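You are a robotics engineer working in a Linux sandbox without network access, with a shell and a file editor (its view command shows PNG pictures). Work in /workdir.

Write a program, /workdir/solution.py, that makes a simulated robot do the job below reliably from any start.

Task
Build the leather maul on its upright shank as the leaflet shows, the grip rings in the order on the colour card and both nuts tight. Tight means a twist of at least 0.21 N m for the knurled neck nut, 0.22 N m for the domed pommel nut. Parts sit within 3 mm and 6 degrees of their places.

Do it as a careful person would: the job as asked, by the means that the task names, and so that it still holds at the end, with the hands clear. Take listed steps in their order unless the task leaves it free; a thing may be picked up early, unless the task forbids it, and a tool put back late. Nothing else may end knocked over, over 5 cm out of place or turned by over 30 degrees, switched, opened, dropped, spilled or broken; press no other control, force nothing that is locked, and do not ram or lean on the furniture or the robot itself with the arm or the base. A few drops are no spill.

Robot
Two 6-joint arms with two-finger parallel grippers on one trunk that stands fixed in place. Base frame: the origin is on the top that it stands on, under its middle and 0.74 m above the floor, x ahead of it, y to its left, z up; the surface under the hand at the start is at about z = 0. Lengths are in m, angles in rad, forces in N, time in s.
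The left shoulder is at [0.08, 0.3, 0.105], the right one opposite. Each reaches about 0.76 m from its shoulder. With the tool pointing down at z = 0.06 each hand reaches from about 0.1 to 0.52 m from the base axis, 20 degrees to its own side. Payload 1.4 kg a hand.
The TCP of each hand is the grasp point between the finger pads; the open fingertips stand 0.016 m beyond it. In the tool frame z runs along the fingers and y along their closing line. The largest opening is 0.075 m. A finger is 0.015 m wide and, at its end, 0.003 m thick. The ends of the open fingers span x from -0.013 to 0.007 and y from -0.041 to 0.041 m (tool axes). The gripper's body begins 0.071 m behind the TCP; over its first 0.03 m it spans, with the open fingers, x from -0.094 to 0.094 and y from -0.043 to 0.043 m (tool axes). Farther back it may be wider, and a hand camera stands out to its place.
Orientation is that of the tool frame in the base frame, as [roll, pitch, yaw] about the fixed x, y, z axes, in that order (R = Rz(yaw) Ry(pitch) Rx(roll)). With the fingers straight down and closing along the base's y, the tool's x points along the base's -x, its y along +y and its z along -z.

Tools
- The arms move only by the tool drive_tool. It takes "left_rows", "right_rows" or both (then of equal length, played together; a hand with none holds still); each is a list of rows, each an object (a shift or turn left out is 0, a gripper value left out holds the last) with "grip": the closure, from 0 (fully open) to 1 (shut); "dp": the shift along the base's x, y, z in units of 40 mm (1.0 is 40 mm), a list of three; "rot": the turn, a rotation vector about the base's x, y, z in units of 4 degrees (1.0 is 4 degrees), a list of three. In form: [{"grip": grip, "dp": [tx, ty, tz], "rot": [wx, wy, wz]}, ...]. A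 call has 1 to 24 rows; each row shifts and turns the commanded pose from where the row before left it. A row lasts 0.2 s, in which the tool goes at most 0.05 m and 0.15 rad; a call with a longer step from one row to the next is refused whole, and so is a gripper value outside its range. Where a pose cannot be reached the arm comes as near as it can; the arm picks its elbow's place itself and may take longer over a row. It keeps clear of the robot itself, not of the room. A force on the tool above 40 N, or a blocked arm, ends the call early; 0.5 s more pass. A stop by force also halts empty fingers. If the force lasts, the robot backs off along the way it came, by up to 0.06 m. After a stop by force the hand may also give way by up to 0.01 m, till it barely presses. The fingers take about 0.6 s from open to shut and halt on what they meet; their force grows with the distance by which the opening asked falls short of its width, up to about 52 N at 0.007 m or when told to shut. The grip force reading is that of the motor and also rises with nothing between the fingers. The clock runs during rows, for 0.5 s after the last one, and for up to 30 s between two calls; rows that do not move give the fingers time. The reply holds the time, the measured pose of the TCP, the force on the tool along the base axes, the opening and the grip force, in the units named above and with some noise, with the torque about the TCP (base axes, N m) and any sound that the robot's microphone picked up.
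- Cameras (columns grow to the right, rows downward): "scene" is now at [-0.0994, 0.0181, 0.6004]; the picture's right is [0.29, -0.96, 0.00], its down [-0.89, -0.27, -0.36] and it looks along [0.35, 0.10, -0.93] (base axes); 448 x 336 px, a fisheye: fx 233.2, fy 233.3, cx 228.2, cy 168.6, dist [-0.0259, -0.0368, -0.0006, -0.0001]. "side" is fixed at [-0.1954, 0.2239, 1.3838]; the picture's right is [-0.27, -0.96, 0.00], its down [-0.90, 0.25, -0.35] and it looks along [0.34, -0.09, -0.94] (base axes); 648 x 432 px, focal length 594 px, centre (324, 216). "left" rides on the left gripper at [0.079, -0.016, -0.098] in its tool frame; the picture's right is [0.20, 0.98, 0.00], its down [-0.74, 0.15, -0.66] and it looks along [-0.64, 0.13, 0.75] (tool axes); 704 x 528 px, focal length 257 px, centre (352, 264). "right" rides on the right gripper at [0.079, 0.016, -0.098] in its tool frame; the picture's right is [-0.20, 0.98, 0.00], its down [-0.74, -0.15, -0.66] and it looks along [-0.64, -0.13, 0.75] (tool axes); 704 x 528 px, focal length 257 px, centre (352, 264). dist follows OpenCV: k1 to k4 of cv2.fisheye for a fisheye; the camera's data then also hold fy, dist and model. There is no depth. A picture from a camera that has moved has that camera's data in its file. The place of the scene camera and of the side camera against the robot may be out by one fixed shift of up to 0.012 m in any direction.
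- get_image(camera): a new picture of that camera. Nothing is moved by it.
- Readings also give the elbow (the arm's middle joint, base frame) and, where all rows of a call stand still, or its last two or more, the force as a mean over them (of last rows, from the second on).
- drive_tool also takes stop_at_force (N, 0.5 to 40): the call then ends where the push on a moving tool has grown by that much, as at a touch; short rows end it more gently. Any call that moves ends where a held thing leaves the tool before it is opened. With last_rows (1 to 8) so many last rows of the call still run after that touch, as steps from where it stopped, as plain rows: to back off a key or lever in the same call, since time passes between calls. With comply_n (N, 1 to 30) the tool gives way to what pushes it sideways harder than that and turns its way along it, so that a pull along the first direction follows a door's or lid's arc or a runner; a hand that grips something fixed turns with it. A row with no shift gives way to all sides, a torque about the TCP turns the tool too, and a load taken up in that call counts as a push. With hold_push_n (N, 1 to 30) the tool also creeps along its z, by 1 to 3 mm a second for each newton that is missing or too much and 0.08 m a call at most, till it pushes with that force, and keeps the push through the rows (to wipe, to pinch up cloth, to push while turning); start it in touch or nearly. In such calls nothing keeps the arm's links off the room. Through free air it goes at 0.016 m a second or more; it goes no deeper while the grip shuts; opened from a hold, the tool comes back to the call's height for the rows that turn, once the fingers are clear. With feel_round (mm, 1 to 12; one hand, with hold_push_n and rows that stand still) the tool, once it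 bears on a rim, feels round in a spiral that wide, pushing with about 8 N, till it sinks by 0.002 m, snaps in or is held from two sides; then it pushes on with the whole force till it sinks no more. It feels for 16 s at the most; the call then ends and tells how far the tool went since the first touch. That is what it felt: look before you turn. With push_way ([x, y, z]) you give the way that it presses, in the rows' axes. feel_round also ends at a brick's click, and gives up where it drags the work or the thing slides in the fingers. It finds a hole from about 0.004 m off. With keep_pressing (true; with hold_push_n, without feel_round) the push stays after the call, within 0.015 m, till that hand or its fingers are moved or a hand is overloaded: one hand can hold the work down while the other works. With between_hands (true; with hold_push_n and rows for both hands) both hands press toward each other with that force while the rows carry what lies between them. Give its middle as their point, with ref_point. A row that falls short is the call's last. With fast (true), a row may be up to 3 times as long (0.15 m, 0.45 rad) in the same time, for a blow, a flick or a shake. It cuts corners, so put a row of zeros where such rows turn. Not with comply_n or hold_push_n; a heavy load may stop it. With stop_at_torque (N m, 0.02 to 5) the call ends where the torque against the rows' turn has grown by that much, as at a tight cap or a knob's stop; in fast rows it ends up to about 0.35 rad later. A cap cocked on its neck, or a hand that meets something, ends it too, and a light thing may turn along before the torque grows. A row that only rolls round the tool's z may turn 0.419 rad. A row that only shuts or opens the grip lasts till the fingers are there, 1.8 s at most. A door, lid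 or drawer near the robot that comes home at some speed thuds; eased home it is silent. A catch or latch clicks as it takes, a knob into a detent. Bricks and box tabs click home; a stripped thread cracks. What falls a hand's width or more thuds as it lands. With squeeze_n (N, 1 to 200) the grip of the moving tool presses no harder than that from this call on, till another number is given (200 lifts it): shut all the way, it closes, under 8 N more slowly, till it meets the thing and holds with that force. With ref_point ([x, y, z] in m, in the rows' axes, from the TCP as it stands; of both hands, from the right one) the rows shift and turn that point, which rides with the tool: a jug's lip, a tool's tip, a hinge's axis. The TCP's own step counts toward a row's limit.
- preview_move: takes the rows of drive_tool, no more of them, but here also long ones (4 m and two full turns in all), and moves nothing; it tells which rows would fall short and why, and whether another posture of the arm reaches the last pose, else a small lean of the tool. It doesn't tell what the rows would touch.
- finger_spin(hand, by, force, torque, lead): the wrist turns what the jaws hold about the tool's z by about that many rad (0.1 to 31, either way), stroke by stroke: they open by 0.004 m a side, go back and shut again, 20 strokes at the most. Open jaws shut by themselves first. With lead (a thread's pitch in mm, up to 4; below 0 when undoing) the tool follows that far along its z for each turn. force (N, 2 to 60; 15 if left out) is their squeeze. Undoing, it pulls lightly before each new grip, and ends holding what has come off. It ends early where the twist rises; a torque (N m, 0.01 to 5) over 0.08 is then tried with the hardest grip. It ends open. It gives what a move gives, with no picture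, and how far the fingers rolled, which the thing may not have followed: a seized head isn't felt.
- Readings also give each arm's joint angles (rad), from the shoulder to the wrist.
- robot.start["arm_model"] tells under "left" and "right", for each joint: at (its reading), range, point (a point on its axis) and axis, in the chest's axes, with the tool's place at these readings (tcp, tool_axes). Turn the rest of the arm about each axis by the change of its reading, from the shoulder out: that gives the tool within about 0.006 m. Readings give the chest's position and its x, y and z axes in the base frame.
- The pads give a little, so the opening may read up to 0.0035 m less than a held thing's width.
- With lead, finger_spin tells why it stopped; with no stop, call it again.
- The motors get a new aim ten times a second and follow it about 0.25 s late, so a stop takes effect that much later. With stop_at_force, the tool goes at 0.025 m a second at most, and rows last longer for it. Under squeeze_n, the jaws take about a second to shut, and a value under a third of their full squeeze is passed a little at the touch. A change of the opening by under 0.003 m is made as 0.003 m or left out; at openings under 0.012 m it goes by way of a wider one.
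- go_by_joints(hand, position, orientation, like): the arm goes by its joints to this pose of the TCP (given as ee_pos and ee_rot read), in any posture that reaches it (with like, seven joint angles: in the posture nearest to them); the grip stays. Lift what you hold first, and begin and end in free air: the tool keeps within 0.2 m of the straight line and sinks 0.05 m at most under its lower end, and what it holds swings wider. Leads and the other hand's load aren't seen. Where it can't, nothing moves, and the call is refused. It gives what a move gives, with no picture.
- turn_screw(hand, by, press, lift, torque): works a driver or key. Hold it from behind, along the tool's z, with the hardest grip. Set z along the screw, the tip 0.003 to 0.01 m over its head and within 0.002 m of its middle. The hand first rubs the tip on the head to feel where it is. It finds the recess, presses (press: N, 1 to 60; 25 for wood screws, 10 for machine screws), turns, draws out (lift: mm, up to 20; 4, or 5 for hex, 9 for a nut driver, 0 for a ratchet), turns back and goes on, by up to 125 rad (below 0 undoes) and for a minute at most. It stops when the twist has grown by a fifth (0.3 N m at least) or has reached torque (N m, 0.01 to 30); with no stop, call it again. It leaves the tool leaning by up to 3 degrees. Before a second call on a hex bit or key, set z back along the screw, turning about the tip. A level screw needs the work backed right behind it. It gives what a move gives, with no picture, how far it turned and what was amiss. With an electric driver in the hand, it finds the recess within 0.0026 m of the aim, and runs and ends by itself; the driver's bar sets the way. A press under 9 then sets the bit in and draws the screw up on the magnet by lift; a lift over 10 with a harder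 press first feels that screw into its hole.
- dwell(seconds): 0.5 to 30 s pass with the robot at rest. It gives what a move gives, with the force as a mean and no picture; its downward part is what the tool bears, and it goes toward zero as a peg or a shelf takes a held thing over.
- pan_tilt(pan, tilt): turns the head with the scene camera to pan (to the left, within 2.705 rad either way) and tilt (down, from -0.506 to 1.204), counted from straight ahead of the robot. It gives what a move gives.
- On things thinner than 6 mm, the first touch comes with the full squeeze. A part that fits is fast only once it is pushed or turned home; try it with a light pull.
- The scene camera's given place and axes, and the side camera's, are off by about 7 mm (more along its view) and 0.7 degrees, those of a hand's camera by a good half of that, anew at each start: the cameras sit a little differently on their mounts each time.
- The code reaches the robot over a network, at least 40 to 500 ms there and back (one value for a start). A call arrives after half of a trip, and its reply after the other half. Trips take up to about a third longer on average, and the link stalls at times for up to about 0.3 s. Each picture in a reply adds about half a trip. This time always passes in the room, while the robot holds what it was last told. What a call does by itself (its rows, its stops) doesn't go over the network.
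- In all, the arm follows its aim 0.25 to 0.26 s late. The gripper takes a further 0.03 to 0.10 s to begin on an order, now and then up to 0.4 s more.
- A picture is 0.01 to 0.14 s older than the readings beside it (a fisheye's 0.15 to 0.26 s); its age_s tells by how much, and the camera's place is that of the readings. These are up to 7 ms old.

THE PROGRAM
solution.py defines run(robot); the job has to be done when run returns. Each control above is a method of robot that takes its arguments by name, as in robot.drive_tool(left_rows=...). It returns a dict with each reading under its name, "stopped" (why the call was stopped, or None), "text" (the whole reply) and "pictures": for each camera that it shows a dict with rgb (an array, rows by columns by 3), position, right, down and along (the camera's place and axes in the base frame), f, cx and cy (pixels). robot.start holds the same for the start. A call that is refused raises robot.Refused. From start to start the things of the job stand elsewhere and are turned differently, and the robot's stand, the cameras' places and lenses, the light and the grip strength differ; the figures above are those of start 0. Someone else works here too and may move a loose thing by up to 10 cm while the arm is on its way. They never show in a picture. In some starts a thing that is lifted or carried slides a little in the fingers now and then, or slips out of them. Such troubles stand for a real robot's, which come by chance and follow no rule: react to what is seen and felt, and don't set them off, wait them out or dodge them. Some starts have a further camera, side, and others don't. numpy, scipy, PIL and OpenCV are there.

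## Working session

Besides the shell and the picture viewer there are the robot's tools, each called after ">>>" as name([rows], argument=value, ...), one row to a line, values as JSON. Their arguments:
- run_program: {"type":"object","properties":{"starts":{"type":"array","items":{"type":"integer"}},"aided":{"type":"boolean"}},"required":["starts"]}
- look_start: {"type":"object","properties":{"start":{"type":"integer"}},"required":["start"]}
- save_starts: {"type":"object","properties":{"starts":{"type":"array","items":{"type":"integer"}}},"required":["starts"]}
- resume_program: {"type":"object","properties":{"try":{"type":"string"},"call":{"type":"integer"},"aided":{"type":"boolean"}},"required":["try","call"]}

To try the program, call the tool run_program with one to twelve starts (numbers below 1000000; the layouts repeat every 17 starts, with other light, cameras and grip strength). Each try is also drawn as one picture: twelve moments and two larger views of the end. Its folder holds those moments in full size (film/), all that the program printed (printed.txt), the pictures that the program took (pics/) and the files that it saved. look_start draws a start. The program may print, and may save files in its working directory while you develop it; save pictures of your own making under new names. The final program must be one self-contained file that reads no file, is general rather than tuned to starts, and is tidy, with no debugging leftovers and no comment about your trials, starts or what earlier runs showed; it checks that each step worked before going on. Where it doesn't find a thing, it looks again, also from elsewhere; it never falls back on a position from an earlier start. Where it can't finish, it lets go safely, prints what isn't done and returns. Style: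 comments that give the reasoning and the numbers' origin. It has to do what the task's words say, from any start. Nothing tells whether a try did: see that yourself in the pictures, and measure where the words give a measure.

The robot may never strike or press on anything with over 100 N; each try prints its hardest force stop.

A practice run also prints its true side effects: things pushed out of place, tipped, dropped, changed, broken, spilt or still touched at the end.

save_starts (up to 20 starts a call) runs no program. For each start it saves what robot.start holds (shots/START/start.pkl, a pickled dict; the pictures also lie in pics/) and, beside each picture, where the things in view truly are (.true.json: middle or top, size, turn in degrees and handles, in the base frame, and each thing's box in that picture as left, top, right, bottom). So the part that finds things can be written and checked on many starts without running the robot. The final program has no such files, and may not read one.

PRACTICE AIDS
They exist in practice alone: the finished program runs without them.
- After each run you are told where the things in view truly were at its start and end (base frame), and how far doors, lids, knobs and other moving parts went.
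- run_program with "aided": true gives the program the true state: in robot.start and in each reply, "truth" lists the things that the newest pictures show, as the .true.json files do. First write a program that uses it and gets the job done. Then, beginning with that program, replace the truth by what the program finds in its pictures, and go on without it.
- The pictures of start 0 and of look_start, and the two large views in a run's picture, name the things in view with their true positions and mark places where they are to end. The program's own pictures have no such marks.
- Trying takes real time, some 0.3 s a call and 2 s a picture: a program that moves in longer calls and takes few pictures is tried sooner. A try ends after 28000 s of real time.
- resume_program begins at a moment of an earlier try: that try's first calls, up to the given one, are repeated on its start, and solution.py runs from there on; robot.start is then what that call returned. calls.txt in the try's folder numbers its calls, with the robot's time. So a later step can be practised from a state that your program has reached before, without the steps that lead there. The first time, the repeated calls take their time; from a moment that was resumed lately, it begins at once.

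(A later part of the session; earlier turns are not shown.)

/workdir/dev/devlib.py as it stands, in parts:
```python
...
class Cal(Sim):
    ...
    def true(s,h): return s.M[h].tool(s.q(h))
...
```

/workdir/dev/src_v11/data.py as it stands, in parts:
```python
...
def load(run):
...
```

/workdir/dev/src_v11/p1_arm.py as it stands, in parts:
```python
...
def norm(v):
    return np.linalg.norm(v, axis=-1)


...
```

```bash
cd /workdir; md5sum solution.py dev/final_v8.py; grep -c "dev_note\|# dev\|truth\|open(" solution.py; cat src/chk.py; ls runs/080_start322 runs/080_start322/film | head -40; cat runs/080_start*/printed.txt | grep -c "left the tool"; cat runs/080_start*/printed.txt | grep "Trying" | cut -c1-60 | sort | uniq -c; cat runs/080_start*/printed.txt | grep tight | sort | awk '{print $2,$7}' | tr '\n' ' '
```

```text
47e70d11bde4a578ef8d2037d583e9af  solution.py
47e70d11bde4a578ef8d2037d583e9af  dev/final_v8.py
0
# summary of dev runs: python3 chk.py PREFIX
import sys,glob,pickle,re,os,numpy as np
for d in sorted(glob.glob(f'/workdir/runs/{sys.argv[1]}*')):
    if not os.path.exists(d+'/notes.txt'): print(d,'no notes'); continue
    L=open(d+'/notes.txt').read().split('\n')
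    print('==',d.split('/')[-1],L[-2][:14])
    for l in L:
        if re.search(r'TROUBLE|caught|straighten|press home|fallen|stray|topple|relay|Traceback|   ! |leant',l): print('  ',l[:int(sys.argv[2]) if len(sys.argv)>2 else 130])
runs/080_start322:
calls.txt
film
film.png
pics
printed.txt
solution.py

runs/080_start322/film:
00_0s.png
01_50s.png
02_109s.png
03_179s.png
04_280s.png
05_435s.png
06_667s.png
07_824s.png
08_1019s.png
09_1257s.png
10_1547s.png
11_1900s.png
4
      1 Trying again: from close by that is not the ring wanted.
      1 Trying again: the fingers did not close on the ring.
      3 Trying again: the fingers did not close on the wide washer.
      1 Trying again: the left arm was stopped (stopped in row 5 (le
      1 Trying again: the left arm was stopped (stopped in row 6 (le
      1 Trying again: the left arm was stopped (stopped in row 9 (le
      1 Trying again: the right arm was stopped (stopped in row 9 (r
neck 0.30 neck 0.30 neck 0.31 neck 0.32 neck 0.33 neck 0.34 neck 0.34 neck 0.35 neck 0.36 neck 0.45 neck 0.51 neck 0.52 pommel 0.33 pommel 0.34 pommel 0.35 pommel 0.36 pommel 0.37 pommel 0.38 pommel 0.39 pommel 0.40 pommel 0.43 pommel 0.44 pommel 0.48 pommel 0.59 
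```

View /workdir/runs/080_start325/film.png

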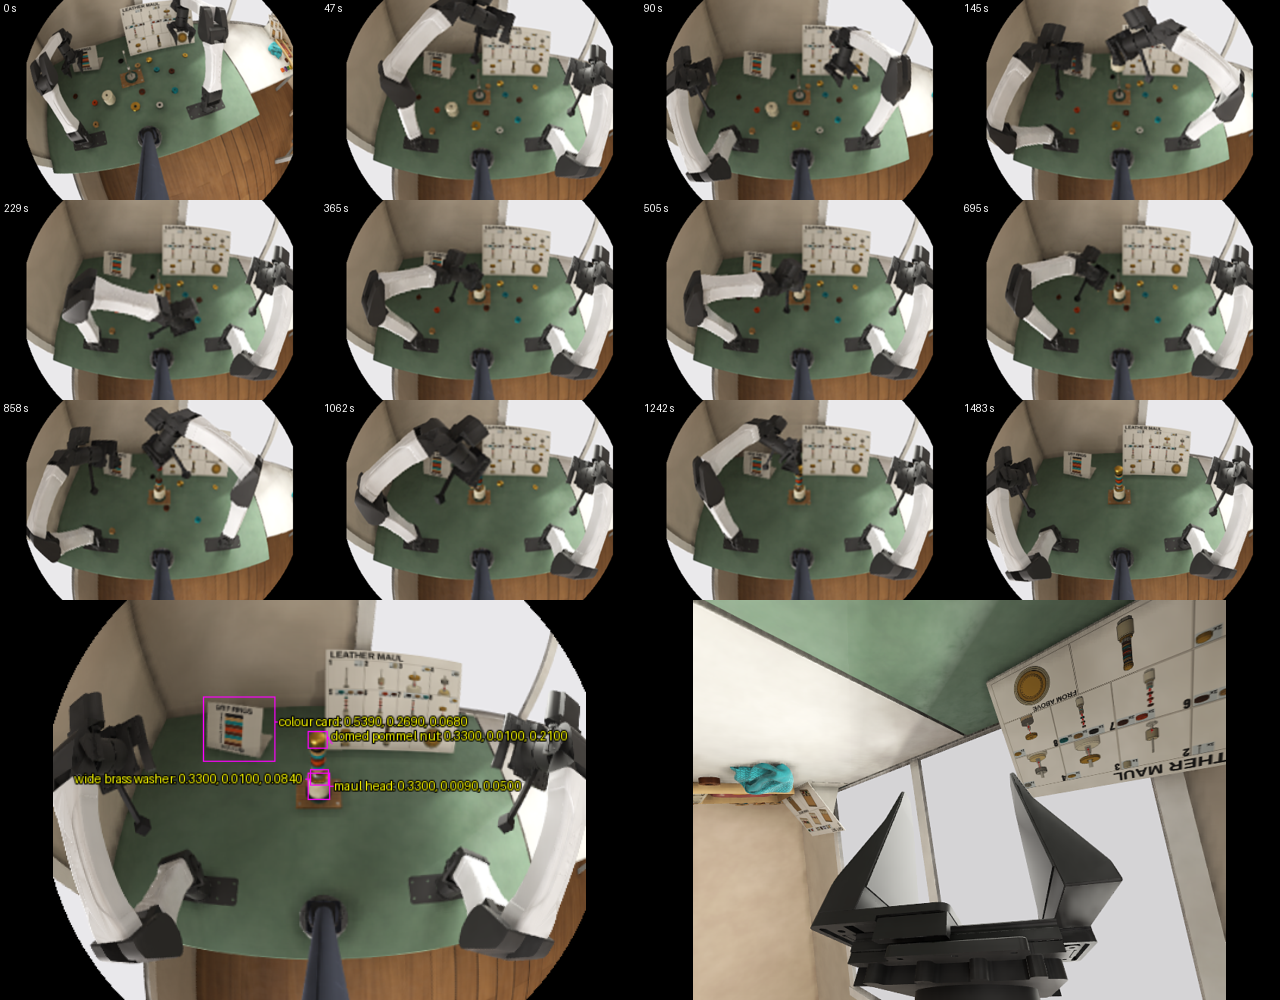

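```bash
cd /workdir; export OMP_NUM_THREADS=1; cat > /tmp/mont.py <<'E'
import json,glob,os,numpy as np,cv2
S={322:((.28,-.14),None),323:((.28,.06),(.473,.358)),324:((.28,.01),(.416,.291)),325:((.33,.01),(.539,.269)),326:((.33,.01),(.603,.175)),327:((.33,.21),(.606,.422)),
328:((.33,.01),(.575,.171)),329:((.33,.01),(.516,.211)),330:((.33,.01),(.61,.246)),331:((.33,-.19),(.472,.081)),332:((.33,.01),(.482,.279)),333:((.33,.06),(.62,.218))}
t=json.load(open(glob.glob('shots/*/pics/*scene.true.json')[0])) if False else None
def cam(j):
    return np.array(j['position']),np.array([j['right'],j['down'],j['along']]),j['f'],j['cx'],j['cy']
def crop(f,centre,w,h):
    p,R,F,cx,cy=cam(json.load(open(f[:-4]+'.json'))); d=centre-p; s=np.cross(d,[0,0,1]); s/=np.linalg.norm(s)
    u,v=np.meshgrid(np.linspace(-w/2,w/2,100),np.linspace(h/2,-h/2,260))
    X=(centre+u[...,None]*s+v[...,None]*np.array([0,0,1.])-p)@R.T
    x,y=F*X[...,0]/X[...,2]+cx,F*X[...,1]/X[...,2]+cy
    ok=((X[...,2]>0)&(x>0)&(x<704)&(y>0)&(y<528)).mean()
    return ok,np.linalg.norm(d),-d[2]/np.linalg.norm(d),(f,x.astype('f4'),y.astype('f4'))
def draw(c): return cv2.remap(cv2.imread(c[0]),c[1],c[2],cv2.INTER_CUBIC)
print(json.load(open(sorted(glob.glob('runs/080_start322/pics/*left.json'))[0])).keys())
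tiles=[]
for s,(xy,card) in S.items():
    fs=sorted([f for f in glob.glob(f'runs/080_start{s}/pics/*.png') if 'left' in f or 'right' in f],key=lambda f:int(os.path.basename(f).split('_')[0]))
    c=[crop(f,np.r_[xy,.155],.07,.17) for f in fs[-4:]]
    a=draw(max(c,key=lambda k:k[0]-k[2]*.8)[3])
    if card is None:
        T=[t for f in glob.glob('shots/*/pics/*.true.json') if int(f.split('/')[1])%17==s%17 for t in (lambda j:j if isinstance(j,list) else j.get('things',[]))(json.load(open(f))) if 'card' in t['name']]
        card=T[0]['centre'][:2] if T else (.5,.1)
    c=[crop(f,np.r_[card,.07],.12,.16) for f in fs[:22]]
    b=draw(max(c,key=lambda k:k[0]*2-k[1]*3-k[2])[3])
    t=np.hstack([b,a,np.zeros((260,8,3),'u1')]); cv2.putText(t,str(s),(2,14),0,.5,(0,0,255),2); tiles.append(t)
cv2.imwrite('/workdir/dev/final_stacks.png',np.vstack([np.hstack(tiles[:6]),np.hstack(tiles[6:])]))
E
python3 /tmp/mont.py 2>&1 | tail -5
```

```text
dict_keys(['position', 'right', 'down', 'along', 'f', 'cx', 'cy', 'age_s'])
```

View /workdir/dev/final_stacks.png

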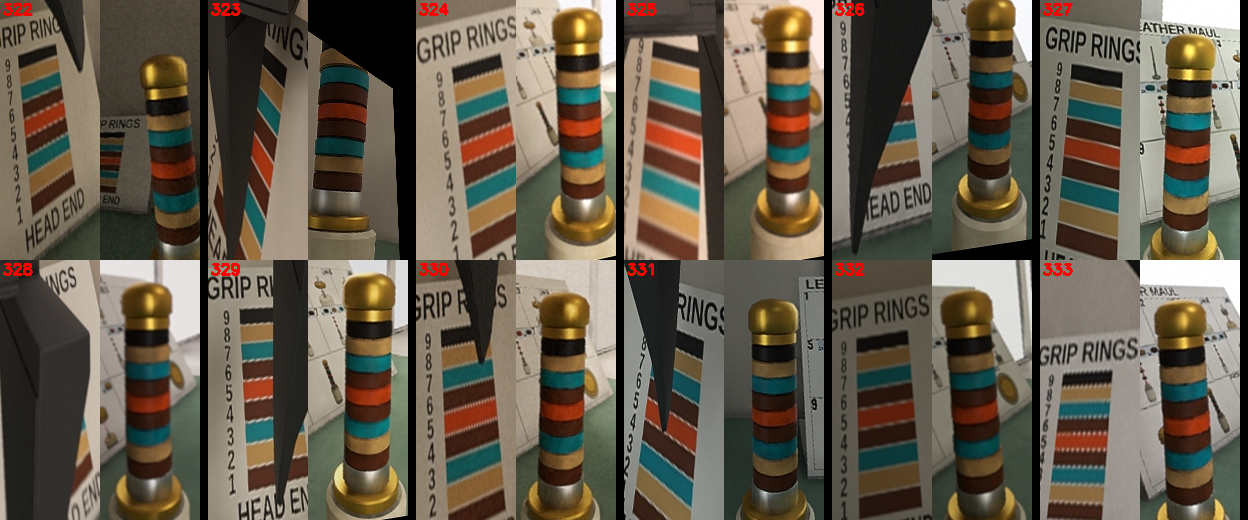

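```bash
cd /workdir; head -3 runs/080_start325/calls.txt | cut -c1-200; grep -il "thud\|crack" runs/080_start*/calls.txt runs/080_start*/printed.txt; grep -h -i "thud\|crack\|left the tool" runs/080_start*/calls.txt | cut -c1-160 | head; for d in runs/080_start*; do cmp -s $d/solution.py solution.py && echo -n "same "; done; echo
```

```text
1 0.9 s drive_tool
2 3.1 s drive_tool
3 5.3 s drive_tool
same same same same same same same same same same same same 
```

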